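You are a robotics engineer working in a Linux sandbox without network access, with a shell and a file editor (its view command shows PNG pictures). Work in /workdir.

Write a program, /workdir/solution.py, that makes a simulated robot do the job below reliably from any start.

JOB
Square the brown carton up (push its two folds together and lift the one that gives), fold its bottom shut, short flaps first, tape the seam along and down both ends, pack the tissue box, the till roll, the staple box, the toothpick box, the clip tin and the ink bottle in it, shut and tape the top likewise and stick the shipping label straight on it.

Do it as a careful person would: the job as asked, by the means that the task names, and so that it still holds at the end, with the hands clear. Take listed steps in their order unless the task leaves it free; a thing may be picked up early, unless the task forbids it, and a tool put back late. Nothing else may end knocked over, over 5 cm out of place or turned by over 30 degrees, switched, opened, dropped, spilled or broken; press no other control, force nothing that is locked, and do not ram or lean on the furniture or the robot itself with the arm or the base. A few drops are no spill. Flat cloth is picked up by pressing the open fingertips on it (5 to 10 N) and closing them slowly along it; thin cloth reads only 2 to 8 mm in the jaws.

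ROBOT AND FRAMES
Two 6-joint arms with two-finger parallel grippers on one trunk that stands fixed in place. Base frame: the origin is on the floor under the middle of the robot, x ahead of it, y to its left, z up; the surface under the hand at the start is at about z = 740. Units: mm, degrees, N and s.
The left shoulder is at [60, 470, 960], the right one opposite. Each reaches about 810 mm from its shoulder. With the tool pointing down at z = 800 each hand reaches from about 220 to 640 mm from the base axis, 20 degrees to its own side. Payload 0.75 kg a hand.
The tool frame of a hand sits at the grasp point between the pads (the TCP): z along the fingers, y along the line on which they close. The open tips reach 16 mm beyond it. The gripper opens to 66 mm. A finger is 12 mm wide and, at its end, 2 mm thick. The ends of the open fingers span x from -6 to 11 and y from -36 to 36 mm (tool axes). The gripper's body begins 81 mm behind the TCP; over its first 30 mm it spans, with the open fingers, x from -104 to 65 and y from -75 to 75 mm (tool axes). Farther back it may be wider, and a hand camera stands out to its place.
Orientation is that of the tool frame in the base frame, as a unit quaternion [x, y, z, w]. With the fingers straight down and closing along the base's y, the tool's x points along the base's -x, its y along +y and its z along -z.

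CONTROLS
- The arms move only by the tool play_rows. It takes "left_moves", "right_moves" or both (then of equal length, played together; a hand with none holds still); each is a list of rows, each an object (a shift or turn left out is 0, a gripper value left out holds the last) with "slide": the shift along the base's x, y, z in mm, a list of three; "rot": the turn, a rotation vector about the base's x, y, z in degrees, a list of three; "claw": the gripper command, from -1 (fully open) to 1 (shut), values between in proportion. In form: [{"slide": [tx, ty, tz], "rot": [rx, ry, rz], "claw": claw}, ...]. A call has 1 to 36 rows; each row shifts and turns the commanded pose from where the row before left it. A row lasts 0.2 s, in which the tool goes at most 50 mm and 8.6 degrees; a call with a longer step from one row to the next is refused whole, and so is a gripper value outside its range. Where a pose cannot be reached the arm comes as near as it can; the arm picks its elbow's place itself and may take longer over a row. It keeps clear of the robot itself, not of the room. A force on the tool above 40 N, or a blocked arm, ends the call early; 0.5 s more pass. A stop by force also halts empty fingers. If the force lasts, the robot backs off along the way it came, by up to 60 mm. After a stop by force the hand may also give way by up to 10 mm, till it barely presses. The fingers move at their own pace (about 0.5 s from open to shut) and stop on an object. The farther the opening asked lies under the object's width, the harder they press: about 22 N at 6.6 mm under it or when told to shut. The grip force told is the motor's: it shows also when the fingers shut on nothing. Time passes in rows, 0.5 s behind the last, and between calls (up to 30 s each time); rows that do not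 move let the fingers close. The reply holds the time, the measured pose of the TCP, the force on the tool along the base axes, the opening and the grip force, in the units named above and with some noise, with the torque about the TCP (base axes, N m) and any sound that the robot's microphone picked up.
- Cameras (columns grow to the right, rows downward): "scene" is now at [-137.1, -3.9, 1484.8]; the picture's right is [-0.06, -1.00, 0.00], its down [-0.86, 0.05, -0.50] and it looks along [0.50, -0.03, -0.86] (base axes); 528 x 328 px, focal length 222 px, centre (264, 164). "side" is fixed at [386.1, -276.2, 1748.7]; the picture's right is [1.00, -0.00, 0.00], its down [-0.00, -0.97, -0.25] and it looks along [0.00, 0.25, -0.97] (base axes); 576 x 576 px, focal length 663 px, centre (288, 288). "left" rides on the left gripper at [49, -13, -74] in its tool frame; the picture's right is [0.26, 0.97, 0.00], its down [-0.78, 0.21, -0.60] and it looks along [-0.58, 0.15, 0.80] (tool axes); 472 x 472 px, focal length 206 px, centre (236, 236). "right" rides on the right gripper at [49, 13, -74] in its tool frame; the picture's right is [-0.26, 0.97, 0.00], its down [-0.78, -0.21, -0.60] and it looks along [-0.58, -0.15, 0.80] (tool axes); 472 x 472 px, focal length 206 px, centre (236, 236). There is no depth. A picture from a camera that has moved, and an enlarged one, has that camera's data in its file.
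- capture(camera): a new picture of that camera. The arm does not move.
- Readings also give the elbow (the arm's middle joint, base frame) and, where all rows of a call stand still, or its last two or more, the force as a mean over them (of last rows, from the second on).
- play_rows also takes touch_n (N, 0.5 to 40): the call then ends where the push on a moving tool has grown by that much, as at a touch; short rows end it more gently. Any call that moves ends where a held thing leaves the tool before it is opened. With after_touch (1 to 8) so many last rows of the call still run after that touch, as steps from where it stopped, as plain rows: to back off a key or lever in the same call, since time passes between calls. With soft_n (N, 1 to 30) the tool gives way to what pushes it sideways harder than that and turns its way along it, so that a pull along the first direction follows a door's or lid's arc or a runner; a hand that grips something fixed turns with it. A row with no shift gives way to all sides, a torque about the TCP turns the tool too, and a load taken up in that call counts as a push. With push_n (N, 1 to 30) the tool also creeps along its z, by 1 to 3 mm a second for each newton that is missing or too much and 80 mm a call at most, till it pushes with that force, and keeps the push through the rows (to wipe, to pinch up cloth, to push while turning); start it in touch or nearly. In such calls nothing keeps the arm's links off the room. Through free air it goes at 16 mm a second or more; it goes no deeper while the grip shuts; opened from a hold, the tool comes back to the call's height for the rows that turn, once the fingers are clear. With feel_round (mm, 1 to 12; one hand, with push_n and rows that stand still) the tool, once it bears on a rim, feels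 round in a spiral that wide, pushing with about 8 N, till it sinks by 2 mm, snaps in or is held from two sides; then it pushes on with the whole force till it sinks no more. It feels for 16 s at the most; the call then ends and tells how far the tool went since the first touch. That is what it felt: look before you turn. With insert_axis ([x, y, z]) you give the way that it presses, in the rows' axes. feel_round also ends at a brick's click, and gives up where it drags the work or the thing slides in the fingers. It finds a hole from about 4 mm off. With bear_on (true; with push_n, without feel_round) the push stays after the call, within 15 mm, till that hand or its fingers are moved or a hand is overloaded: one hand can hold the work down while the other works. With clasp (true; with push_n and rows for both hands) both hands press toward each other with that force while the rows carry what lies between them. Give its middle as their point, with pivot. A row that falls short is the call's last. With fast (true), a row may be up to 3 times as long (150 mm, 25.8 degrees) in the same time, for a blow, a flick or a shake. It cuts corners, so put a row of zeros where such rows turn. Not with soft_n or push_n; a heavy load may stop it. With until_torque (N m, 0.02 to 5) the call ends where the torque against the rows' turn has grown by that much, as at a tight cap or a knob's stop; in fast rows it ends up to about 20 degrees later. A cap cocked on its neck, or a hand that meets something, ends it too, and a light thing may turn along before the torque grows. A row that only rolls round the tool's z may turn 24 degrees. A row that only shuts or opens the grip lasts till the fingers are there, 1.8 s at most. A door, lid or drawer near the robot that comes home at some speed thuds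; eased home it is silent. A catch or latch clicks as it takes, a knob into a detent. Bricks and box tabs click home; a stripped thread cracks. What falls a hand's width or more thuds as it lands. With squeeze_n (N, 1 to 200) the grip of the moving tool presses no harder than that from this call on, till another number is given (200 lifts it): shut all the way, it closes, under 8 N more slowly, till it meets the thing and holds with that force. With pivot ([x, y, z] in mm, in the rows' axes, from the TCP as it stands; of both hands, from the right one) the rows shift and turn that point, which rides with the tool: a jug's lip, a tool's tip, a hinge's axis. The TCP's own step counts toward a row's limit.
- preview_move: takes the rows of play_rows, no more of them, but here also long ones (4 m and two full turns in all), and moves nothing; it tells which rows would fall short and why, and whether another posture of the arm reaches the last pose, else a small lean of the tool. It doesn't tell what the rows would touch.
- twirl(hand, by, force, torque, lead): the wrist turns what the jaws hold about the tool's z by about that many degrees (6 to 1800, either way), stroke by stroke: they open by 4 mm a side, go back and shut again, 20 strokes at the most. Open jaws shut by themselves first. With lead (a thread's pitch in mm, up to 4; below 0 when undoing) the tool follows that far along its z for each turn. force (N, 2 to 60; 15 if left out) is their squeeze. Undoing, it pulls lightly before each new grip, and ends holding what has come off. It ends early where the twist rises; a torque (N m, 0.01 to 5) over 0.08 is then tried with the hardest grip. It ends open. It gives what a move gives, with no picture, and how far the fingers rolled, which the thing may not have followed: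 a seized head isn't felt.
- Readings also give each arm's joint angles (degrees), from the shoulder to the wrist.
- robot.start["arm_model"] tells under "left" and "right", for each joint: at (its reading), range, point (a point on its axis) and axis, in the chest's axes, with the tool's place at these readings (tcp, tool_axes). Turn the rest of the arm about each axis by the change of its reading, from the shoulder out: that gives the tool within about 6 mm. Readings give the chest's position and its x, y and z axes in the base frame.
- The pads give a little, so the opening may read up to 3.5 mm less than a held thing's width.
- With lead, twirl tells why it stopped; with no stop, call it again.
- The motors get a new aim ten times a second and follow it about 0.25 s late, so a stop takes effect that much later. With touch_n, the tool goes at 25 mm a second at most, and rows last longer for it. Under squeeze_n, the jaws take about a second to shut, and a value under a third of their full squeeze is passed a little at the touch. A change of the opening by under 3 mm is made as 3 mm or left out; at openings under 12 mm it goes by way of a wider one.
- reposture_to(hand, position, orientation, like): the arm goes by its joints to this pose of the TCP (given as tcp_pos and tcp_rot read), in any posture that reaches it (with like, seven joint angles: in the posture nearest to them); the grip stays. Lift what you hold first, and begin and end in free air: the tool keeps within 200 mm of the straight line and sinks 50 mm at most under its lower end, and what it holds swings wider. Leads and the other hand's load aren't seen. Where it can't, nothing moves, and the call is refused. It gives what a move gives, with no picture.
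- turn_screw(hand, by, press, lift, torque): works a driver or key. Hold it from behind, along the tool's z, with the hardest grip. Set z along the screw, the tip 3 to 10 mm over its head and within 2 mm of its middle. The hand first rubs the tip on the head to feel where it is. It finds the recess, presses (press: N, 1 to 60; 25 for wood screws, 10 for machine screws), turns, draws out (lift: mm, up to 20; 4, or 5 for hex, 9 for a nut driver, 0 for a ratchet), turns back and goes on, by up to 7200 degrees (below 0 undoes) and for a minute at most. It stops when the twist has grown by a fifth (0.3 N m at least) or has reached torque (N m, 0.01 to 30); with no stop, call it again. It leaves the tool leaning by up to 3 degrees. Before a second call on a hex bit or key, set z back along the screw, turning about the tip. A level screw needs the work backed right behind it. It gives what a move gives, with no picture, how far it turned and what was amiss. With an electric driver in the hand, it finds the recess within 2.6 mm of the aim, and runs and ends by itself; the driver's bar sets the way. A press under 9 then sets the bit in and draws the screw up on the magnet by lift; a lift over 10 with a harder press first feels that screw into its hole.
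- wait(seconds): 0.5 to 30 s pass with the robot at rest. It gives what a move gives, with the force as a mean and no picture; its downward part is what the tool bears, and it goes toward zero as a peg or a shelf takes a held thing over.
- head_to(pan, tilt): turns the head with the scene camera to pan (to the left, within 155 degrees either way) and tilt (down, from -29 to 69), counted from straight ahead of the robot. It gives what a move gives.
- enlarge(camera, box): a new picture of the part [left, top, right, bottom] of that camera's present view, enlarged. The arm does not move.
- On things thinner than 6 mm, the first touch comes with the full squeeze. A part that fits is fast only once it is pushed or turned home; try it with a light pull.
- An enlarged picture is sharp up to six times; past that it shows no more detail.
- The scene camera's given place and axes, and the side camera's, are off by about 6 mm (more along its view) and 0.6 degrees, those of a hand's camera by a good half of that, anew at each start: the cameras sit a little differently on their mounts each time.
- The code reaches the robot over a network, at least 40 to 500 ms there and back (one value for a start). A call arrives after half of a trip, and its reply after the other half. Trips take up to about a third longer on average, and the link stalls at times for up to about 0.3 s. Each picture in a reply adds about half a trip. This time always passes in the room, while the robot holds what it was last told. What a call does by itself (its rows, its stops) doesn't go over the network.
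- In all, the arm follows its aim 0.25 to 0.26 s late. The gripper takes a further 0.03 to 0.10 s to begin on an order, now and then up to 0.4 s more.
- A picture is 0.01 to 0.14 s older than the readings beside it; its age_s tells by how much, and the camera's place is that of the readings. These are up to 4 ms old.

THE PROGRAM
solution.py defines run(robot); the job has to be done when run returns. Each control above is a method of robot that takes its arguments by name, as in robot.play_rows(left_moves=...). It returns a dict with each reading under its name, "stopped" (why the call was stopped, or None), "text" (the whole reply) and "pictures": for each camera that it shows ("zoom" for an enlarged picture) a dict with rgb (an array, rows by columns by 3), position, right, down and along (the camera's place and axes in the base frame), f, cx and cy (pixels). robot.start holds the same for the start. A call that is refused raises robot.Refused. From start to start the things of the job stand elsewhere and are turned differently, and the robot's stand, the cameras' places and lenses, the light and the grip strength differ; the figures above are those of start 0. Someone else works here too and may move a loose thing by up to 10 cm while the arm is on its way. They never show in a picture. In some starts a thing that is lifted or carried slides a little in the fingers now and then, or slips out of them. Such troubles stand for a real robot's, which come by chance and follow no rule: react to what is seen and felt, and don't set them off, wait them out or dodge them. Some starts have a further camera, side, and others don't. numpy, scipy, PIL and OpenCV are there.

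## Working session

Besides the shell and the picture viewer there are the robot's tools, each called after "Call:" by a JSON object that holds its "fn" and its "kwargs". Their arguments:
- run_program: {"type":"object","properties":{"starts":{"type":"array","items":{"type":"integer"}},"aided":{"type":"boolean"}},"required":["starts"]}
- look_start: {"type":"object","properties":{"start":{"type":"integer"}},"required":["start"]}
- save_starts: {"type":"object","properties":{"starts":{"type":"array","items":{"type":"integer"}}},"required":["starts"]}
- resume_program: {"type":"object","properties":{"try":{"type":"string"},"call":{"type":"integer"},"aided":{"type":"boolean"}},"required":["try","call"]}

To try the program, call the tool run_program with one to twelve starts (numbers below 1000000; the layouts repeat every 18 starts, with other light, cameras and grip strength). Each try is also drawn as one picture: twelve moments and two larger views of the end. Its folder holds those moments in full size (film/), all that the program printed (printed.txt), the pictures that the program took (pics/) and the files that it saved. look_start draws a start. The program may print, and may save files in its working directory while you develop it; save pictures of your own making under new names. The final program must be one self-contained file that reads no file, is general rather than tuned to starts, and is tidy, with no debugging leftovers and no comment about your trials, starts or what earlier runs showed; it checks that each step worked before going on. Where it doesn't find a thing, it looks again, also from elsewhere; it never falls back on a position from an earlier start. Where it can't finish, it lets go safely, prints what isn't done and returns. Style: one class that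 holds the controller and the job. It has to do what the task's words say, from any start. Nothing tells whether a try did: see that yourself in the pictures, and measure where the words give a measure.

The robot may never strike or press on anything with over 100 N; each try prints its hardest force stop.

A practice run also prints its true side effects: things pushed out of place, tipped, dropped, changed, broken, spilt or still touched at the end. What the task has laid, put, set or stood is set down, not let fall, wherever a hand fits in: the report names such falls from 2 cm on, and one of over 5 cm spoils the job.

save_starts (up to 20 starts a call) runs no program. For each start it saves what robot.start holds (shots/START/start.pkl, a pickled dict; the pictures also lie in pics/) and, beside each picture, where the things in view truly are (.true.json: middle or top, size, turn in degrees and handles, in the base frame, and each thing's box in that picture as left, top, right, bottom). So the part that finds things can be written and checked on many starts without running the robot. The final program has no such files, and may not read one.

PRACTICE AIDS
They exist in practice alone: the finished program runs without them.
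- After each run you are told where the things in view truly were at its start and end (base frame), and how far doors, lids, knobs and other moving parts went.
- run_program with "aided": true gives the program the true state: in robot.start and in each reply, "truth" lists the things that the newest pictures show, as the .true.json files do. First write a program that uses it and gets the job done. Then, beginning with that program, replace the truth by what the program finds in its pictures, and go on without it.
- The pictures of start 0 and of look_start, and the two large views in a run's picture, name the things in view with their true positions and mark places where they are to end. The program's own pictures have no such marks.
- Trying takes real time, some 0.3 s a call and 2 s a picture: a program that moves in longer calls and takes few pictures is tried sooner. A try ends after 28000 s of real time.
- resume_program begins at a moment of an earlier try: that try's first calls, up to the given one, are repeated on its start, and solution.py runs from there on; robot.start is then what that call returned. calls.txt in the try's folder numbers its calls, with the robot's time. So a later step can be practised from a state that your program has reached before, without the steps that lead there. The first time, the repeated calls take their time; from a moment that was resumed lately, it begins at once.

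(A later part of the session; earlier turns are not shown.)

```bash
cd /workdir && cat src/2_shapes.py src/2_sight.py
```

```text
# Shapes. A block is (axes, middle, half sizes); balls are rows of x, y, z, radius.

LONG, SHORT, FLAP, BOARD = 105.0, 80.0, 80.0, 3.5
HINGE = (50.5, 47.0, 50.5, 47.0)
FRONT, RIGHT, BACK, LEFT = range(4)
FOLDING_PLACE, PACKING_PLACE = (380, -200, -75), (420, -400, -95)


Box = namedtuple("Box", "middle R corner upper lower", defaults=(90.0, (0, 0, 0, 0), (0, 0, 0, 0)))


def panels(box):
    """The carton's blocks: wall, upper flap and lower flap of each side. Flaps count inward."""
    a, b = X * LONG, Rz(box.corner)[:, 0] * SHORT
    blocks = []
    for k, (at, along) in enumerate(((-b, a), (a, b), (b, -a), (-a, -b))):
        S, half = box.R @ Rz(heading(along)), norm(along)
        at = box.middle + box.R @ at - S[:, 1] * BOARD / 2
        blocks.append((S, at, vec(half, BOARD / 2, HINGE[k])))
        for end, fold in ((1, box.upper[k]), (-1, box.lower[k])):
            F = S @ Rx(-end * fold)
            blocks.append((F, at + end * (S[:, 2] * HINGE[k] + F[:, 2] * FLAP / 2), vec(half - 3, BOARD / 2, FLAP / 2)))
    return blocks


def lying(x, y, yaw, corner=2.0):
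    """The carton lying on its front wall, whose middle is at x, y."""
    R = Rz(yaw) @ Rx(90)
    return Box(vec(x, y, TABLE + BOARD) + R @ Rz(corner)[:, 0] * SHORT, R, corner)


def upright(x, y, yaw, corner=90.0):
    return Box(vec(x, y, TABLE + HINGE[FRONT] + FLAP), Rz(yaw), corner)


def measures(box):
    return vec(*box.middle[:2], heading(box.R[:, 0]), box.corner, *box.upper)


def remeasured(box, x, y, yaw, corner, *upper):
    """The carton in the same attitude with other measures."""
    z = TABLE + BOARD + SHORT * sin(corner) if lies(box) else box.middle[2]
    return Box(vec(x, y, z), Rz(yaw - heading(box.R[:, 0])) @ box.R, corner, upper, box.lower)


def folded(box, k, fold):
    return box._replace(upper=(*box.upper[:k], fold, *box.upper[k + 1:]))


def lies(box):
    return box.R[2, 2] < 0.7


def flat_carton(*place):
    return panels(lying(*place))


def on_flap(box, k, along, out, fold=None):
    """A point in an upper flap at some fold, and the flap's axes: along the hinge, inward, outward."""
    F, middle, _ = panels(box if fold is None else folded(box, k, fold))[3 * k + 1]
    return middle + F @ (along, 0, out - FLAP / 2), F


def pinching(box, k, along, out, slant, flip, fold=None):
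    """The tool pose that has an upper flap between the fingertips; the tool slants along the hinge."""
    p, F = on_flap(box, k, along, out, fold)
    return tip_at(p, F @ leaning(X, slant, flip * Y))


def standing(x, y, yaw, size, foot=TABLE):
    return Rz(yaw), vec(x, y, foot + size[2] / 2), vec(*size) / 2


def round_thing(x, y, radius, height, foot):
    return [standing(x, y, yaw, (1.92 * radius, 0.8 * radius, height), foot) for yaw in (0, 45, 90, 135)]


# Goods in the order of packing: colour, size, width and depth of the grip, berth in the carton, and what is under it.
Good = namedtuple("Good", "colour size width depth berth on", defaults=(None,))
GOODS = {"staple box": Good("yellow", (64, 38, 26), 38, 14, (-51, -28, 223)),
         "toothpick box": Good("blue", (60, 34, 30), 34, 15, (-51, -28, 223), "staple box"),
         "tissue box": Good("green", (70, 46, 40), 46, 16, (54, 28, 47)),
         "clip tin": Good("red", (48, 48, 28), 48, 15, (54, 28, 47), "tissue box"),
         "till roll": Good("white", (45, 45, 57), 45, 16, (-61, 39, 133)),
         "ink bottle": Good("ink", (32, 32, 63), 18, 11, (5, -49, 257))}
STOWING_TILT = 28


def is_round(name):
    return GOODS[name].size[0] == GOODS[name].size[1]


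def good_blocks(name, x, y, yaw, foot):
    size = GOODS[name].size
    return round_thing(x, y, size[0] / 2, size[2], foot) if is_round(name) else [standing(x, y, yaw, size, foot)]


def good_balls(name, x, y, yaw, foot):
    a, b, c = GOODS[name].size
    r = min(b, c) / 2
    return carried(np.array([(i * (a / 2 - r), j * (b / 2 - r), r, r + 2) for i in (-1, 1) for j in (-1, 1)]),
                   vec(x, y, foot), Rz(yaw))


def taking(name, x, y, yaw, foot, tilt):
    """The tool pose that has one of the goods between the fingertips."""
    return tip_at(vec(x, y, foot + GOODS[name].size[2] - GOODS[name].depth), Rz(yaw) @ leaning(X, tilt, Y))


# The tape gun's axes: x toward its nose, y against the way it tapes, z away from the side on which it lies.
GRIP, ROLLER, REEL, NOSE = vec(-90, -17, 0), vec(141.5, -50, 0), vec(38, 8.8, 0), vec(153.5, -50, -29)
GUN_MIDDLE, GUN_WEIGHT = vec(20, -8, 0), 4.0
GUN_BALLS = np.array([(*(REEL + Rz(a)[:, 0] * 30), 29) for a in range(0, 360, 45)] + [(x, -17, 0, 14) for x in (-140, -40)]
                     + [(x, y, z, 12) for x, y in (ROLLER[:2], (118, -28), (105, -45)) for z in (-17, 0, 17)])

# The gun's way: the roller's place along, across and over the carton's top, the gun's lean, and its push ahead and down.
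PASSING = ((140, 15, 80, 20), (0, 15, 80, 20), (-140, 10, 76, 20), (-142, 0, -10, 8), (-138, 0, -43, 3))
TO_THE_END = ((-128, 0, -41, 3),)
UP_THE_END = tuple((-120.5, 0, up, 3, 3, 0) for up in (-41, -30, -17, -4))
OVER_THE_EDGE = ((-126, 0, -2, 3), (-128, 8, 68, 14), (-90, 8, 68, 14), (-90, 4, 40, 10), (-90, 0, 17, 8))
ALONG_THE_SEAM = tuple((along, 0, 12, 8, 0, 7) for along in (-90, -80, *range(-56, 95, 25)))
ROUND_THE_EDGE = ((94, 0, 16, 8), (106, 0, 26, 25), (122, 0, 22, 55), (134, 0, 6, 74), (132, 0, -12, 80))
DOWN_THE_END = tuple((120.5, 0, up, 80, -4.5, 0) for up in (-12, -22, -32, -41))
TAPING = ((TO_THE_END, UP_THE_END), (OVER_THE_EDGE, ALONG_THE_SEAM), (ROUND_THE_EDGE, DOWN_THE_END))
CUTTING = tuple((120.5, 0, -41, lean, -3, 0) for lean in (65, 52, 45, 38, 31, 25))


def gun_blocks(p, R):
    parts = [standing(-87, -17, 0, (130, 22, 32), -16), *round_thing(*REEL[:2], 55, 54, -29),
             *round_thing(*ROLLER[:2], 12, 54, -29), standing(112, -32, 0, (36, 30, 54), -29)]
    return [(R @ S, p + R @ middle, half) for S, middle, half in parts]


def holding_gun(p, R, angle, back=0.0, high=0.0):
    """The tool pose that holds the gun at p, R by its handle, with the fingers at an angle to it."""
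    return tip_at(p + R @ (GRIP + (-back, 0, 7 + high)), R @ axes(vec(cos(angle), 0, -sin(angle)), Y), (0, 0, 3))


# The label: how deep it is pinched, the fingertips' way off the feeder, and their way along and over the carton's top.
PINCH = 16
PEELING = ((0, 0, 35), (0, -20, 60), (0, -35, 100))
LAYING = ((-29, 80), (-29, 56), (-35, 40), (-39, 25), (-40, 14))


def border(a, b):
    """Points along the border of a rectangle with these half sides."""
    return np.array([(x, y) for x in np.linspace(-a, a, 2 + int(a / 8)) for y in np.linspace(-b, b, 2 + int(b / 8))
                     if abs(x) == a or abs(y) == b])


def carried(balls, p, R):
    return np.column_stack([p + balls[:, :3] @ R.T, balls[:, 3]])


# Squaring up: the corner's angle, how far the front wall is lifted, the hands' tilts, and their push.
SQUARING = ((2, 0, 26, 33, 0), (7, 0, 26, 33, 15), (16, 0, 26, 32, 13), (28, 0, 26, 30, 7), (42, 0, 26, 28, 4),
            (55, 0, 26, 26, 3), (60, 5, 27, 25, 2), (70, 12, 30, 25, 2), (80, 20, 35, 25, 2), (90, 26, 42, 25, 2),
            (100, 30, 48, 25, 2), (110, 34, 52, 26, 2), (120, 42, 54, 30, 2), (130, 53, 56, 40, 2),
            (135, 57, 58, 45, 2))
EASING = ((130, 53, 56, 40, 1), (120, 42, 54, 30, 1), (110, 32, 52, 25, 0.7), (100, 20, 48, 25, 0.7),
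          (92, 8, 44, 25, 0.5), (85, 3, 42, 25, 0))
# Standing it up: how far it is rolled, and the part of its way that it has gone.
STANDING = ((0, 0), (15, 0.1), (30, 0.25), (45, 0.45), (60, 0.7), (75, 0.9), (90, 1))


def at_folds(place, corner, lift, left_tilt, right_tilt, off=0.0):
    """The tool poses that have the fingertips at the two folds of the lying carton."""
    u, v, _ = Rz(place[2]).T
    foot = vec(*place[:2], TABLE + BOARD) + u * LONG - v * 20
    left = foot - u * (2 * LONG * cos(lift) + off) + Z * 2 * LONG * sin(lift)
    right = foot + u * (2 * SHORT * cos(corner - lift) + off) + Z * 2 * SHORT * sin(corner - lift)
    return {"left": tip_at(left, leaning(u, left_tilt, v), TOE), "right": tip_at(right, leaning(-u, right_tilt, -v), TOE)}


def gaps(balls, blocks):
    """The distance from each ball to the nearest block."""
    R, middle, half = map(np.array, zip(*blocks))
    local = (balls[:, :3] @ np.concatenate(R, 1)).reshape(len(balls), -1, 3) - np.einsum("bi,bij->bj", middle, R)
    out = np.abs(local) - half
    return (np.linalg.norm(np.maximum(out, 0), axis=2) + np.minimum(out.max(2), 0)).min(1) - balls[:, 3]


def apart(a, b):
    return (cdist(a[:, :3], b[:, :3]) - a[:, 3:] - b[:, 3]).min()


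# Solids, as the cameras see them. A solid is a convex prism: the corners of its lower and of its upper face.

def prism(polygon, low, high):
    return np.array([[(x, y, z) for x, y in polygon] for z in (low, high)], float)


def slab(x, y, length, width, low, high):
    return prism(vec(x, y) + np.array([(1, 1), (-1, 1), (-1, -1), (1, -1)]) * (length / 2, width / 2), low, high)


def drum(x, y, radius, low, high):
    turns = np.linspace(0, 360, 12 + int(radius / 2), endpoint=False)
    return prism([(x + radius * cos(a), y + radius * sin(a)) for a in turns], low, high)


def solids_of(blocks):
    return [middle + slab(0, 0, 2, 2, -1, 1) * half @ R.T for R, middle, half in blocks]


def posed(solids, p, R):
    return [p + solid @ R.T for solid in solids]


GUN = [slab(-86, -17.4, 127.5, 20, -14.5, 14.5), drum(*REEL[:2], 53.7, -24, 24), drum(*REEL[:2], 38, 0, 24.4),
       drum(*ROLLER[:2], 12, -27, 27), prism([(-38, -33), (151, -52), (70, 21.3), (-38, 23.7)], -29, -27)]
LABEL, FEEDER = slab(0, 0, 76, 114, 0, 0.5), slab(0, 30.5, 118.5, 107.5, -75, -2)


def at_place(solids, x, y, yaw, foot):
    return posed(solids, vec(x, y, foot), Rz(yaw))


def drooping(p, R, aside, ahead, yaw, *droops):
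    """The label as it hangs from fingertips at p, R: three strips, each with its own droop."""
    strips, p = [], p + R @ (aside, 0, 0)
    for k, droop in enumerate(droops):
        S = R @ Rz(yaw) @ Rx(-droop)
        p = p + S[:, 1] * (38 if k else 38 - PINCH + ahead)
        strips += posed([slab(0, -19, 76, 38, 0, 0.2)], p, S)
    return strips


def good_solids(name):
    a, b, c = GOODS[name].size
    if GOODS[name].width < b:
        return [drum(0, 0, a / 2, 0, 39), drum(0, 0, GOODS[name].width / 2, 50, c)]
    return [drum(0, 0, a / 2, 0, c) if is_round(name) else slab(0, 0, a, b, 0, c)]


def good_colours(name):
    return [GOODS[name].colour, "card"] + ["grey"] * (not is_round(name))


def first_hit(solids, origin, directions):
    """The multiple of each direction at which its ray meets a solid, and the normal there."""
    nearest, facing = np.full(len(directions), 1e9), np.zeros((len(directions), 3))
    for low, high in solids:
        up = high[0] - low[0]
        normals = np.vstack([np.cross(np.roll(low, -1, 0) - low, up), up, -up])
        normals /= np.linalg.norm(normals, axis=1, keepdims=True)
        slope = normals @ directions.T + 1e-12
        reach = ((np.vstack([low, high[0], low[0]]) - origin) * normals).sum(1)[:, None] / slope
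        enter, leave = np.where(slope < 0, reach, 0), np.where(slope > 0, reach, 1e9).min(0)
        hit = (enter.max(0) < np.minimum(leave, nearest)) & (enter.max(0) > 0)
        nearest[hit], facing[hit] = enter[:, hit].max(0), normals[enter[:, hit].argmax(0)]
    return nearest, facing


def edge_marks(solids, step):
    """Marks along the solids' edges: the numbers of an edge's two corners and the part of the way between them."""
    ends, first = [], 0
    for n in (solid.shape[1] for solid in solids):
        ends += [(first + a, first + b) for i in range(n) for a, b in ((i, (i + 1) % n), (n + i, n + (i + 1) % n), (i, n + i))]
        first += 2 * n
    lengths = np.linalg.norm(np.diff(np.vstack([solid.reshape(-1, 3) for solid in solids])[ends], axis=1)[:, 0], axis=1)
    return np.array([(a, b, (k + 0.5) / count) for (a, b), count in zip(ends, np.ceil((lengths - 3.6) / step))
                     for k in range(int(count))])


def placed(solids, marks, on=0.0):
    a, b = np.vstack([solid.reshape(-1, 3) for solid in solids])[marks[:, :2].T.astype(int)]
    return a + (b - a) * (marks[:, 2:] + on)


# Pictures. A view is a picture with its camera's place p and axes R (right, down, along).

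View = namedtuple("View", "rgb p R f centre")
BROWN, CHANCE = (1.24, 0.99, 0.76), 0.25


def view_of(picture, gains=1):
    R = Rotation.from_matrix(np.column_stack([picture[k] for k in ("right", "down", "along")])).as_matrix()
    rgb = cv2.GaussianBlur(np.float32(np.asarray(picture["rgb"]) * gains), (0, 0), 0.6)
    return View(rgb, vec(*picture["position"]), R, picture["f"], vec(picture["cx"], picture["cy"]) - 0.5)


def nudged(view, by):
    return view._replace(p=view.p + by[:3], R=turn(by[3:]) @ view.R)


def project(view, points):
    d = (points - view.p) @ view.R
    return view.centre + view.f * d[..., :2] / np.maximum(d[..., 2:], 1)


def rays(view, pixels):
    return np.concatenate([(pixels - view.centre) / view.f, np.ones_like(pixels[..., :1])], -1) @ view.R.T


def on_level(view, pixels, z):
    d = rays(view, pixels)
    return view.p + d * (z - view.p[2]) / d[..., 2:]


def shown(view, pixels, border=3):
    return ((pixels > border) & (pixels < np.array(view.rgb.shape[1::-1]) - 1 - border)).all(-1)


def sample(image, pixels):
    """The image's values at an array of pixels; 0 outside."""
    grid = np.clip(pixels, -9, 9999).astype(np.float32).reshape(-1, pixels.shape[-2], 2)
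    return cv2.remap(image, grid, None, cv2.INTER_LINEAR).reshape(pixels.shape[:-1] + image.shape[2:])


def level_grid(middle, reach, z, step):
    """The points of a level square, with x along the rows and y along the columns."""
    run = np.arange(-reach, reach + step / 2, step)
    return np.stack(np.broadcast_arrays(middle[0] + run[:, None], middle[1] + run, z), -1)


def balance(view, points, colour=(1, 1, 1)):
    """The gains that give most of some points a known colour in a camera's pictures."""
    seen = sample(view.rgb, project(view, points)).reshape(-1, 3)
    seen = np.vstack([seen[seen.max(1) > 40], colour])
    return colour / np.median(seen / seen.mean(1, keepdims=True), 0)


def warmth(rgb):
    """About 0.18 on card and wood, about 0 on grey."""
    return (rgb[..., 0] - rgb[..., 2]) / (rgb.sum(-1) + 25)


def seen_edges(view, solids, step, clutter=((), ())):
    """The marks on the edges that a view shows, their outward normals in the picture, and which are on the outline.

    The clutter is the solids and the balls that may hide them."""
    marks = edge_marks(solids, step)
    at, depth = project(view, placed(solids, marks)), (placed(solids, marks) - view.p) @ view.R[:, 2]
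    along = project(view, placed(solids, marks, 0.01)) - at + 1e-9
    normal = along[:, ::-1] * (-1, 1) / np.linalg.norm(along, axis=1, keepdims=True)
    (a, face_a), (b, face_b) = (first_hit(solids, view.p, rays(view, at + k * normal)) for k in (0.01, -0.01))
    normal[a < b] *= -1
    keep = shown(view, at) & (np.minimum(a, b) > depth - 1.5) & ((np.abs(a - b) > 2.5) | ((face_a * face_b).sum(1) < 0.8))
    keep &= first_hit(clutter[0], view.p, rays(view, at))[0] > depth - 6
    if len(clutter[1]):
        far = (clutter[1][:, :3] - view.p) @ view.R[:, 2]
        behind = cdist(at, project(view, clutter[1][:, :3])) < view.f * (clutter[1][:, 3] + 4) / far
        keep &= ~(behind & (far < depth[:, None]) & (far > 25)).any(1)
    return marks[keep], normal[keep], np.maximum(a, b)[keep] > 1e8


# Colours: the hue and how far it may be off, and the least and most saturation and brightness.
COLOURS = {"card": (26, 10, 0.22, 0.64, 0.15, 9), "grey": (0, 360, -1, 0.07, 0.35, 1.3), "white": (0, 360, -1, 0.16, 1.2, 9),
           "red": (0, 14, 0.5, 2, 0.2, 9), "yellow": (47, 10, 0.45, 2, 0.2, 9),
           "green": (155, 35, 0.1, 2, 0.3, 9), "blue": (212, 10, 0.18, 2, 0.4, 9), "ink": (232, 10, 0.45, 2, 0.2, 9)}


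def likeness(view, colour, *ground):
    """How much each pixel has of a colour, from 0 to 1, less what it has of the colours of the ground."""
    h, s, v = cv2.split(cv2.cvtColor(view.rgb, cv2.COLOR_RGB2HSV))
    v = v / max(30, np.percentile(v[::4, ::4], 65))

    def share(hue, off, pale, deep, dark, bright):
        within = [(off - np.abs(wrap(h - hue))) / 6, (s - pale) / 0.08, (deep - s) / 0.08, (v - dark) / 0.2, (bright - v) / 0.2]
        return np.clip(np.min(within, 0) + 0.5, 0, 1)

    return np.float32(share(*COLOURS[colour]) - sum(share(*COLOURS[other]) for other in ground))


def edge_profiles(view, at, normal, run, tint):
    """How sharp an edge runs across each normal at each distance, from 0 to 1; less where the tint is not inside it."""
    sideways = normal[:, ::-1] * (-1, 1)
    lines = at[:, None] + run[:, None] * normal[:, None]
    strips = np.array([sample(view.rgb, lines + k * sideways[:, None]) for k in (-1.5, 0, 1.5)])
    across = np.linalg.norm(gaussian_filter1d(strips.mean(0), 1.2, axis=1, order=1), axis=2) * 2
    along = np.linalg.norm(strips[0] - strips[2], axis=2) / 3
    sharp = np.maximum(0, across - along) / (gaussian_filter1d(strips[1].mean(2), 6, axis=1) + 30)
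    peaks = (across == maximum_filter1d(across, 3, axis=1)) * shown(view, lines) * sharp / (sharp + 0.03)
    inside = 1 if tint is None else sample(tint, lines - 2.5 * normal[:, None])
    return peaks * (0.8 + 0.2 * inside) + np.minimum(inside, 0) * (0.2 + 0.5 * peaks)


def fit(view, shape, guess, spread, tint=None, clutter=((), ())):
    """The numbers near a guess for which a shape's edges lie on the picture's, how well (0 to 1), and over what length."""
    x, spread, dice = np.array(guess, float), np.array(spread, float), np.random.default_rng(0)
    step = max(4, np.ptp(np.hstack(shape(x)), axis=(0, 1)).max() / 22)
    for scale, width in ((1, 4), (0.35, 2.2), (0.12, 1.5)):
        marks, normal, outer = seen_edges(view, shape(x), step, clutter)
        if len(marks) < 20:
            return 0.0, x, 0.0
        at, weight = project(view, placed(shape(x), marks)), (1 + outer) / ((1 + outer).sum() + 12)
        slopes = np.array([((project(view, placed(shape(x + d), marks)) - at) * normal).sum(1) * 100 for d in np.diag(spread / 100)])
        reach = int(np.clip(2.5 * scale * np.linalg.norm(slopes, axis=0).max(), 6, 60))
        run, tent = np.arange(-reach, reach + 0.1, 0.5), -(np.arange(-8, 9) / 2 / width) ** 2
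        profiles = grey_dilation(edge_profiles(view, at, normal, run, tint), structure=tent[None])
        mean, scatter = np.zeros(len(x)), np.eye(len(x)) * scale ** 2
        for count in (1500, 500, 300, 200, 200, 200):
            tries = dice.multivariate_normal(mean, scatter, count)
            cells = np.clip(2 * (tries @ slopes + reach) + 0.5, 0, 4 * reach).astype(int)
            scores = profiles[np.arange(len(at)), cells] @ weight
            best = tries[np.argsort(0.003 * ((tries + (x - guess) / spread) ** 2).sum(1) - scores)[:24]]
            mean, scatter = best[:8].mean(0), np.cov(best.T) + scatter / 8
        x = x + mean * spread
    return float(scores.max()), x, (scores.max() - CHANCE) * (1 + outer).sum() * step


def spots(view, tint, z):
    """The places on a level at which a view shows much of a tint, the likeliest first."""
    grid = level_grid((450, -150), 600, z, 4)
    amount = cv2.GaussianBlur(sample(np.maximum(tint, 0), project(view, grid)), (0, 0), 3)
    peaks = (amount == cv2.dilate(amount, np.ones((9, 9)))) & (amount > 0.12)
    return grid[peaks][np.argsort(-amount[peaks])]


def card_edges(view, at, normal, reach):
    """Where card gives way to grey along each normal, and whether it does."""
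    run = np.arange(-reach - 3, reach + 3.1, 0.5)
    strip = sample(view.rgb, at[:, None] + run[:, None] * normal[:, None])
    warm = warmth(strip)
    fall = -gaussian_filter1d(warm, 1.5, axis=1, order=1)
    i, j = np.arange(len(at)), fall[:, 6:-6].argmax(1) + 6
    found = (warm[i, j - 6] - warm[i, j + 6] > 0.08) & (strip[i, j + 6].mean(1) > 0.3 * strip[i, j - 6].mean(1))
    a, b, c = fall[i, j - 1], fall[i, j], fall[i, j + 1]
    return at + normal * (run[j] + 0.5 * np.clip((a - c) / (2 * (a - 2 * b + c) - 1e-9), -1, 1))[:, None], found


def register(view, place):
    """The view moved till it sees the flat carton at a place, and that pose's covariance; or None."""
    def outline(view, step):
        marks, normal, outer = seen_edges(view, solids, step)
        outer &= first_hit(solids, view.p, rays(view, project(view, placed(solids, marks)) + 8 * normal))[0] > 1e8
        return placed(solids, marks[outer]), normal[outer]

    solids = solids_of(flat_carton(*place))
    points, normal = outline(view, 16)
    if len(points) < 30:
        return None
    at = project(view, points)
    probes = rays(view, np.array([at - 7 * normal, at + 7 * normal]))
    turns = np.stack(np.meshgrid(*[np.arange(-12, 13, 2.0)] * 3), -1).reshape(-1, 3)
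    turned = np.einsum("snj,tji->tsni", probes, Rotation.from_rotvec(np.radians(turns)).as_matrix())
    card = np.clip((warmth(view.rgb) - 0.09) / 0.05, -1, 1) * (view.rgb.mean(2) > 40)
    votes = sample(card, project(view, view.p + turned)).mean(2)
    by = np.r_[0, 0, 0, turns[np.argmax(votes[:, 0] - votes[:, 1])]]
    for reach in (10, 7, 5, 3, 3):
        points, normal = outline(nudged(view, by), 8)
        if len(points) < 50:
            return None
        edge, found = card_edges(view, project(nudged(view, by), points), normal, reach)

        def misses(x):
            return np.r_[((project(nudged(view, x), points) - edge) * normal).sum(1)[found], x[:3] / 25, x[3:] / 8]

        fit = least_squares(misses, by, loss="cauchy", f_scale=max(0.5, reach / 8))
        by = fit.x
    miss = np.abs(fit.fun[:-6])
    if (miss < 0.7).sum() < 60 or np.median(miss) > 0.3:
        return None
    return nudged(view, by), np.linalg.inv(fit.jac.T @ fit.jac)


def best_match(image, patterns):
    """The pattern that best matches an image somewhere: score, key, and the place of its middle."""
    found = []
    for key, pattern in patterns.items():
        _, score, _, (col, row) = cv2.minMaxLoc(cv2.matchTemplate(image, pattern.astype(np.float32), cv2.TM_CCORR))
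        found.append((score, key, (row + len(pattern) // 2, col + len(pattern) // 2)))
    return max(found)


def find_flat_carton(view):
    """The rough place of the flat carton in a view of the table, or None."""
    grid, around = level_grid((480, -150), 560, TABLE + 8, 4), level_grid((0, 0), 256, 0, 4)
    card = np.clip((warmth(sample(view.rgb, project(view, grid))) - 0.09) / 0.05, -1, 1)
    patterns = {}
    for yaw in range(-150, -29, 3):
        out = (np.abs(around @ Rz(yaw))[..., :2] - (185, 130)).max(2)
        inner, outer = out < 0, (out > 0) & (out < 20)
        patterns[yaw] = inner / inner.sum() - outer / outer.sum()
    score, yaw, cell = best_match(card, patterns)
    return np.r_[(grid[cell] - Rz(yaw)[:, 0] * SHORT)[:2], yaw] if score > 1.1 else None


def table_edge(view, y):
    """How far ahead the table's top begins, or comes into view, at some y."""
    ahead, steps = np.arange(180, 400, 2.0), []
    for slant in range(-10, 11):
        line = vec(0, y, TABLE) + np.outer(np.arange(-350, 350, 5), Rz(slant)[:, 1])
        near, far = (np.log(20 + sample(view.rgb, project(view, line + X * (ahead[:, None, None] + d))).mean(2)) for d in (-4, 4))
        steps.append(np.percentile(far - near, 35, axis=1))
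    step = np.max(steps, 0)
    return ahead[(step == maximum_filter1d(step, 5)) & (step >= min(0.12, step.max()))].max()
```

```bash
cd /workdir && cat src/3_motion.py
```

```text
class Packer:
    """The controller and the job."""

    def __init__(self, robot):
        self.robot = robot
        self.last = robot.start
        self.zero = {h: np.zeros(6) for h in HANDS}
        self.foot = {h: np.eye(3) for h in HANDS}
        self.held = {h: np.zeros((0, 4)) for h in HANDS}
        self.things = {"table": [standing(700, 0, 0, (1100, 3000, 100), TABLE - 100)],
                       "trunk": [standing(-110, 0, 0, (600, 1240, 93)), standing(-150, 0, 0, (160, 200, 900))]}
        self.point = {h: vec(0, 0, TIP) for h in HANDS}
        self.load = {h: (np.zeros(3), np.zeros(3)) for h in HANDS}
        self.aim, self.goal, self.posture, self.lag, self.trim, self.push = {}, {}, {}, {}, {}, {}
        self.goods, self.packed = {}, []
        self.mount = {"scene": np.zeros(6)}
        self.gains = {}
        for h in HANDS:
            self.resync(h)
            (p, R), camera = self.pose(h), view_of(robot.start["pictures"][h])
            self.mount[h] = np.r_[(camera.p - p) @ R, turn_of(R.T @ camera.R)]

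    # ---- motion ----

    def call(self, name, **args):
        reply = getattr(self.robot, name)(**args)
        if "left_tcp_pos" in reply:
            self.last = reply
        return reply

    def forward(self, h, q):
        return chain(h, q, self.foot[h])[2:]

    def inverse(self, h, p, R, near=None):
        return inverse(h, p, R, near, self.foot[h])

    def joints(self, h):
        """The true posture: the readings put right by the calibration."""
        coarse = np.delete(vec(*self.last[h + "_joint angles"]), 2)
        R = Rotation.from_quat(self.last[h + "_tcp_rot"]).as_matrix()
        fine = inverse(h, vec(*self.last[h + "_tcp_pos"]), R, coarse)
        return (coarse if fine is None or np.abs(fine - coarse).max() > 2 else fine) + self.zero[h]

    def pose(self, h):
        return self.forward(h, self.joints(h))

    def tip(self, h):
        p, R = self.pose(h)
        return p + R @ self.point[h]

    def force(self, h):
        return np.array(self.last[h + "_wrist_force"], float)

    def opening(self, h):
        return float(self.last[h + "_opening"])

    def resync(self, h):
        """Take the arm's command to be where it stands."""
        q = self.joints(h)
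        self.posture[h], self.goal[h] = q, self.forward(h, q)
        self.lag[h], self.trim[h], self.push[h] = np.zeros(6), np.zeros(6), np.zeros(3)
        self.aim[h] = chain(h, q - self.zero[h] - sag(h, q))[2:]

    def row_to(self, h, q):
        """The step of the command that brings the arm to a true posture."""
        self.lag[h] = np.clip(self.lag[h] + 1.5 * (q - self.posture[h]), -JOINT_FRICTION, JOINT_FRICTION)
        self.posture[h] = q
        lead = self.lag[h] + self.trim[h] + wind_up(h, q, self.push[h], self.point[h]) + wind_up(h, q, *self.load[h])
        p, R = chain(h, q - self.zero[h] - sag(h, q) + lead)[2:]
        slide, rot = p - self.aim[h][0], turn_of(R @ self.aim[h][1].T)
        k = min(1.0, 49.5 / max(norm(slide), 1e-9), 8.5 / max(norm(rot), 1e-9))
        self.aim[h] = (self.aim[h][0] + k * slide, turn(k * rot) @ self.aim[h][1])
        return {"slide": (k * slide).tolist(), "rot": (k * rot).tolist()}

    def play(self, postures, jaws=None, hold=0, **options):
        """Runs through lists of postures, one a row; tells why it was stopped, if it was."""
        count = len(next(iter(postures.values())))
        postures = {h: list(qs) + [qs[-1]] * hold for h, qs in postures.items()}
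        for first in range(0, count + hold, 36):
            rows = {h: [self.row_to(h, q) for q in qs[first:first + 36]] for h, qs in postures.items()}
            for h, opening in (jaws or {}).items():
                rows[h][0]["claw"] = 1 - 2 * min(opening, 66) / 66
            reply = self.call("play_rows", **{h + "_moves": r for h, r in rows.items()}, **options)
            if reply["stopped"]:
                for h in postures:
                    self.resync(h)
                return reply["stopped"]
        for h in postures:
            self.goal[h] = self.forward(h, self.posture[h])
        return None

    def trace(self, paths, step=25.0, swing=6.0):
        """Postures along straight lines through lists of tool poses."""
        at = {h: self.goal[h] for h in paths}
        out = {h: [self.posture[h]] for h in paths}
        for poses in zip(*paths.values()):
            legs = {h: (p - at[h][0], turn_of(R @ at[h][1].T)) for h, (p, R) in zip(paths, poses)}
            n = math.ceil(max(1e-3, *(max(norm(d) / step, norm(r) / swing) for d, r in legs.values())))
            for h, (d, r) in legs.items():
                for k in range(1, n + 1):
                    q = self.inverse(h, at[h][0] + d * k / n, turn(r * k / n) @ at[h][1], out[h][-1])
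                    if margin(q) < -1:
                        raise Trouble(f"the {h} arm does not reach {np.round(at[h][0] + d * k / n)}")
                    out[h].append(q)
            at = dict(zip(paths, poses))
        return {h: qs[1:] for h, qs in out.items()}

    def follow(self, paths, step=25.0, swing=6.0, **options):
        return self.play(self.trace(paths, step, swing), **options)

    def move(self, h, p=None, R=None, opening=None, **options):
        pose = (self.goal[h][0] if p is None else p, self.goal[h][1] if R is None else R)
        return self.follow({h: [pose]}, jaws=None if opening is None else {h: opening}, **options)

    def shift(self, h, d, **options):
        return self.move(h, self.goal[h][0] + d, **options)

    def stay(self, *hands, hold=1):
        return self.play({h: [self.posture[h]] for h in hands}, hold=hold)

    def ease(self, *hands):
        """From their next move on, these hands (or both) push no more."""
        for h in hands or HANDS:
            self.push[h] = np.zeros(3)

    def grip(self, h, opening, squeeze=200):
        """Sets the jaws to an opening in mm."""
        self.play({h: [self.posture[h]]}, jaws={h: opening}, hold=2, squeeze_n=squeeze)
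        return self.opening(h)

    def pinch_flap(self, h):
        return self.grip(h, 0, 14) > 0.8

    def settle(self, *hands, within=1.5, tries=3):
        """In free air, corrects the command till the tool stands at its goal."""
        for _ in range(tries):
            off = [h for h in hands if norm(self.pose(h)[0] - self.goal[h][0]) > within]
            if not off:
                break
            for h in off:
                miss = self.posture[h] - self.joints(h)
                lag = np.where(np.abs(miss) > 0.12, 0.8 * np.sign(miss) * JOINT_FRICTION, self.lag[h])
                self.trim[h] = np.clip(self.trim[h] + 0.8 * miss, -6, 6)
                self.lag[h] = lag
            self.play({h: [self.posture[h]] for h in off})

    def touch_down(self, *hands, most=16):
        """Lowers hands in small steps till they bear on something."""
        for _ in range(most // 2):
            was = {h: self.tip(h)[2] for h in hands}
            self.follow({h: [moved(self.goal[h], -2 * Z)] for h in hands})
            for h in was:
                if was[h] - self.tip(h)[2] < 0.5 and self.pose(h)[0][2] - self.goal[h][0][2] > 2:
                    self.goal[h] = moved(self.goal[h], Z * (self.pose(h)[0] - self.goal[h][0]))
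                    self.posture[h] = self.inverse(h, *self.goal[h], self.posture[h])
                    hands = [other for other in hands if other != h]
            if not hands:
                return True
        return False

    def swing_to(self, targets, **options):
        """Takes arms through free air to postures, by their joints."""
        n = 1
        for h, q in targets.items():
            way = [self.forward(h, self.posture[h] + (q - self.posture[h]) * k / 8) for k in range(9)]
            for (p0, R0), (p1, R1) in zip(way, way[1:]):
                n = max(n, math.ceil(8 * max(norm(p1 - p0) / 40, norm(turn_of(R1 @ R0.T)) / 7.5)))
        return self.play({h: [self.posture[h] + (q - self.posture[h]) * k / n for k in range(1, n + 1)]
                          for h, q in targets.items()}, **options)

    # ---- planning ----

    def balls(self, h, q=None, opening=None):
        tool = np.vstack([hand_balls(h, self.opening(h) if opening is None else opening), self.held[h]])
        return arm_balls(h, self.posture[h] if q is None else q, self.foot[h], tool)

    def room(self, h, postures, opening=None, touching=(), others=None):
        """The least clearance of an arm in each posture. Fingers and what they hold may be touching some things."""
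        tool = np.vstack([hand_balls(h, self.opening(h) if opening is None else opening), self.held[h]])
        balls = np.array([arm_balls(h, q, self.foot[h], tool) for q in postures])
        flat = balls.reshape(-1, 4)
        gap = gaps(flat, [b for name, bs in self.things.items() if name not in touching for b in bs])
        arms = [self.balls(HANDS[h == "left"], q) for q in others or [None]]
        gap = np.minimum(gap.reshape(len(postures), -1).min(1), [apart(a, b) - 12 for a, b in zip(balls, cycle(arms))])
        touched = [b for name in touching for b in self.things.get(name, [])]
        if touched:
            body = np.delete(balls, np.r_[:FINGER_BALLS, len(tool) - len(self.held[h]):len(tool)], 1)
            gap = np.minimum(gap, gaps(body.reshape(-1, 4), touched).reshape(len(postures), -1).min(1))
        return gap

    def rate(self, h, ways, want=20.0, least=0.0, **where):
        """Of ways, each (cost, poses, key), the whole cost and the key of the cheapest that is in reach and clear."""
        rated = []
        for cost, poses, key in ways:
            qs = [None]
            for pose in poses:
                qs.append(self.inverse(h, *pose, qs[-1]))
                if slack(qs[-1]) < 2:
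                    break
            else:
                tight = max(0, 20 - min(map(slack, qs[1:])))
                rated.append((cost + tight ** 2 / 12 + np.abs(qs[1] - self.posture[h]).max() / 60, qs[1:], key))
        best = (np.inf, None)
        for cost, qs, key in sorted(rated, key=first):
            if cost > best[0]:
                break
            room = self.room(h, qs, **where).min()
            cost += 60 * (max(0, want - room) / (want - least)) ** 2
            if room > least and cost < best[0]:
                best = (cost, key)
        return best

    def choose(self, h, what, ways, **how):
        cost, key = self.rate(h, ways, **how)
        if cost == np.inf:
            raise NoWay(f"the {h} hand finds no way to {what}")
        return key

    def route(self, h, q):
        """Postures by which an arm gets to q clear of everything."""
        def lifted(q):
            p, R = self.forward(h, q)
            home = unit((shoulder(h) - p) * (1, 1, 0))
            shifts = [-R[:, 2] * 60] + [Z * a + home * b for a, b in ((60, 20), (130, 60), (70, 130), (220, 140))]
            return [[]] + [[c] for c in (self.inverse(h, p + d, R, q) for d in shifts) if slack(c) > 0]

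        start = self.posture[h]
        ends = self.room(h, [start, q])
        routes = [[start] + a + via + b + [q] for via in ([], [PARK]) for a in lifted(start) for b in lifted(q)]
        best = (np.inf, None)
        for way in sorted(routes, key=lambda w: sum(norm((a - b)[:5] * (3, 3, 2, 1, 1)) for a, b in zip(w, w[1:]))):
            qs = np.vstack([np.linspace(a, b, 2 + int(np.abs((a - b) * (9, 9, 8, 3, 3, 2)).max() / 20))
                            for a, b in zip(way, way[1:])])
            gone = np.r_[0, np.cumsum(np.linalg.norm(np.diff([self.forward(h, c)[0] for c in qs], axis=0), axis=1))]
            need = np.minimum(25, np.minimum(ends[0] + gone / 6, ends[1] + (gone[-1] - gone) / 6) - 3)
            lack = (need - self.room(h, qs)).max()
            if lack <= 0:
                return way[1:]
            best = min(best, (lack, way), key=first)
        if best[0] > 15:
            raise Trouble(f"the {h} arm finds no clear way")
        return best[1][1:]

    def go(self, h, pose, opening=None):
        """Takes an arm through free air to a tool pose or a posture."""
        q = self.inverse(h, *pose) if len(pose) == 2 else pose
        if margin(q) < 0:
            raise Trouble(f"the {h} arm does not reach {np.round(pose[0])}")
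        for via in self.route(h, q):
            if self.swing_to({h: via}, jaws=None if opening is None or via is not q else {h: opening}):
                raise Trouble(f"the {h} arm was stopped on its way")
        if np.abs(self.trim[h] + q - self.joints(h)).max() > 2:
            self.resync(h)
            self.swing_to({h: q})

    def park(self, *hands):
        for h in hands:
            if np.abs(self.posture[h] - PARK).max() > 1:
                self.go(h, PARK)
```

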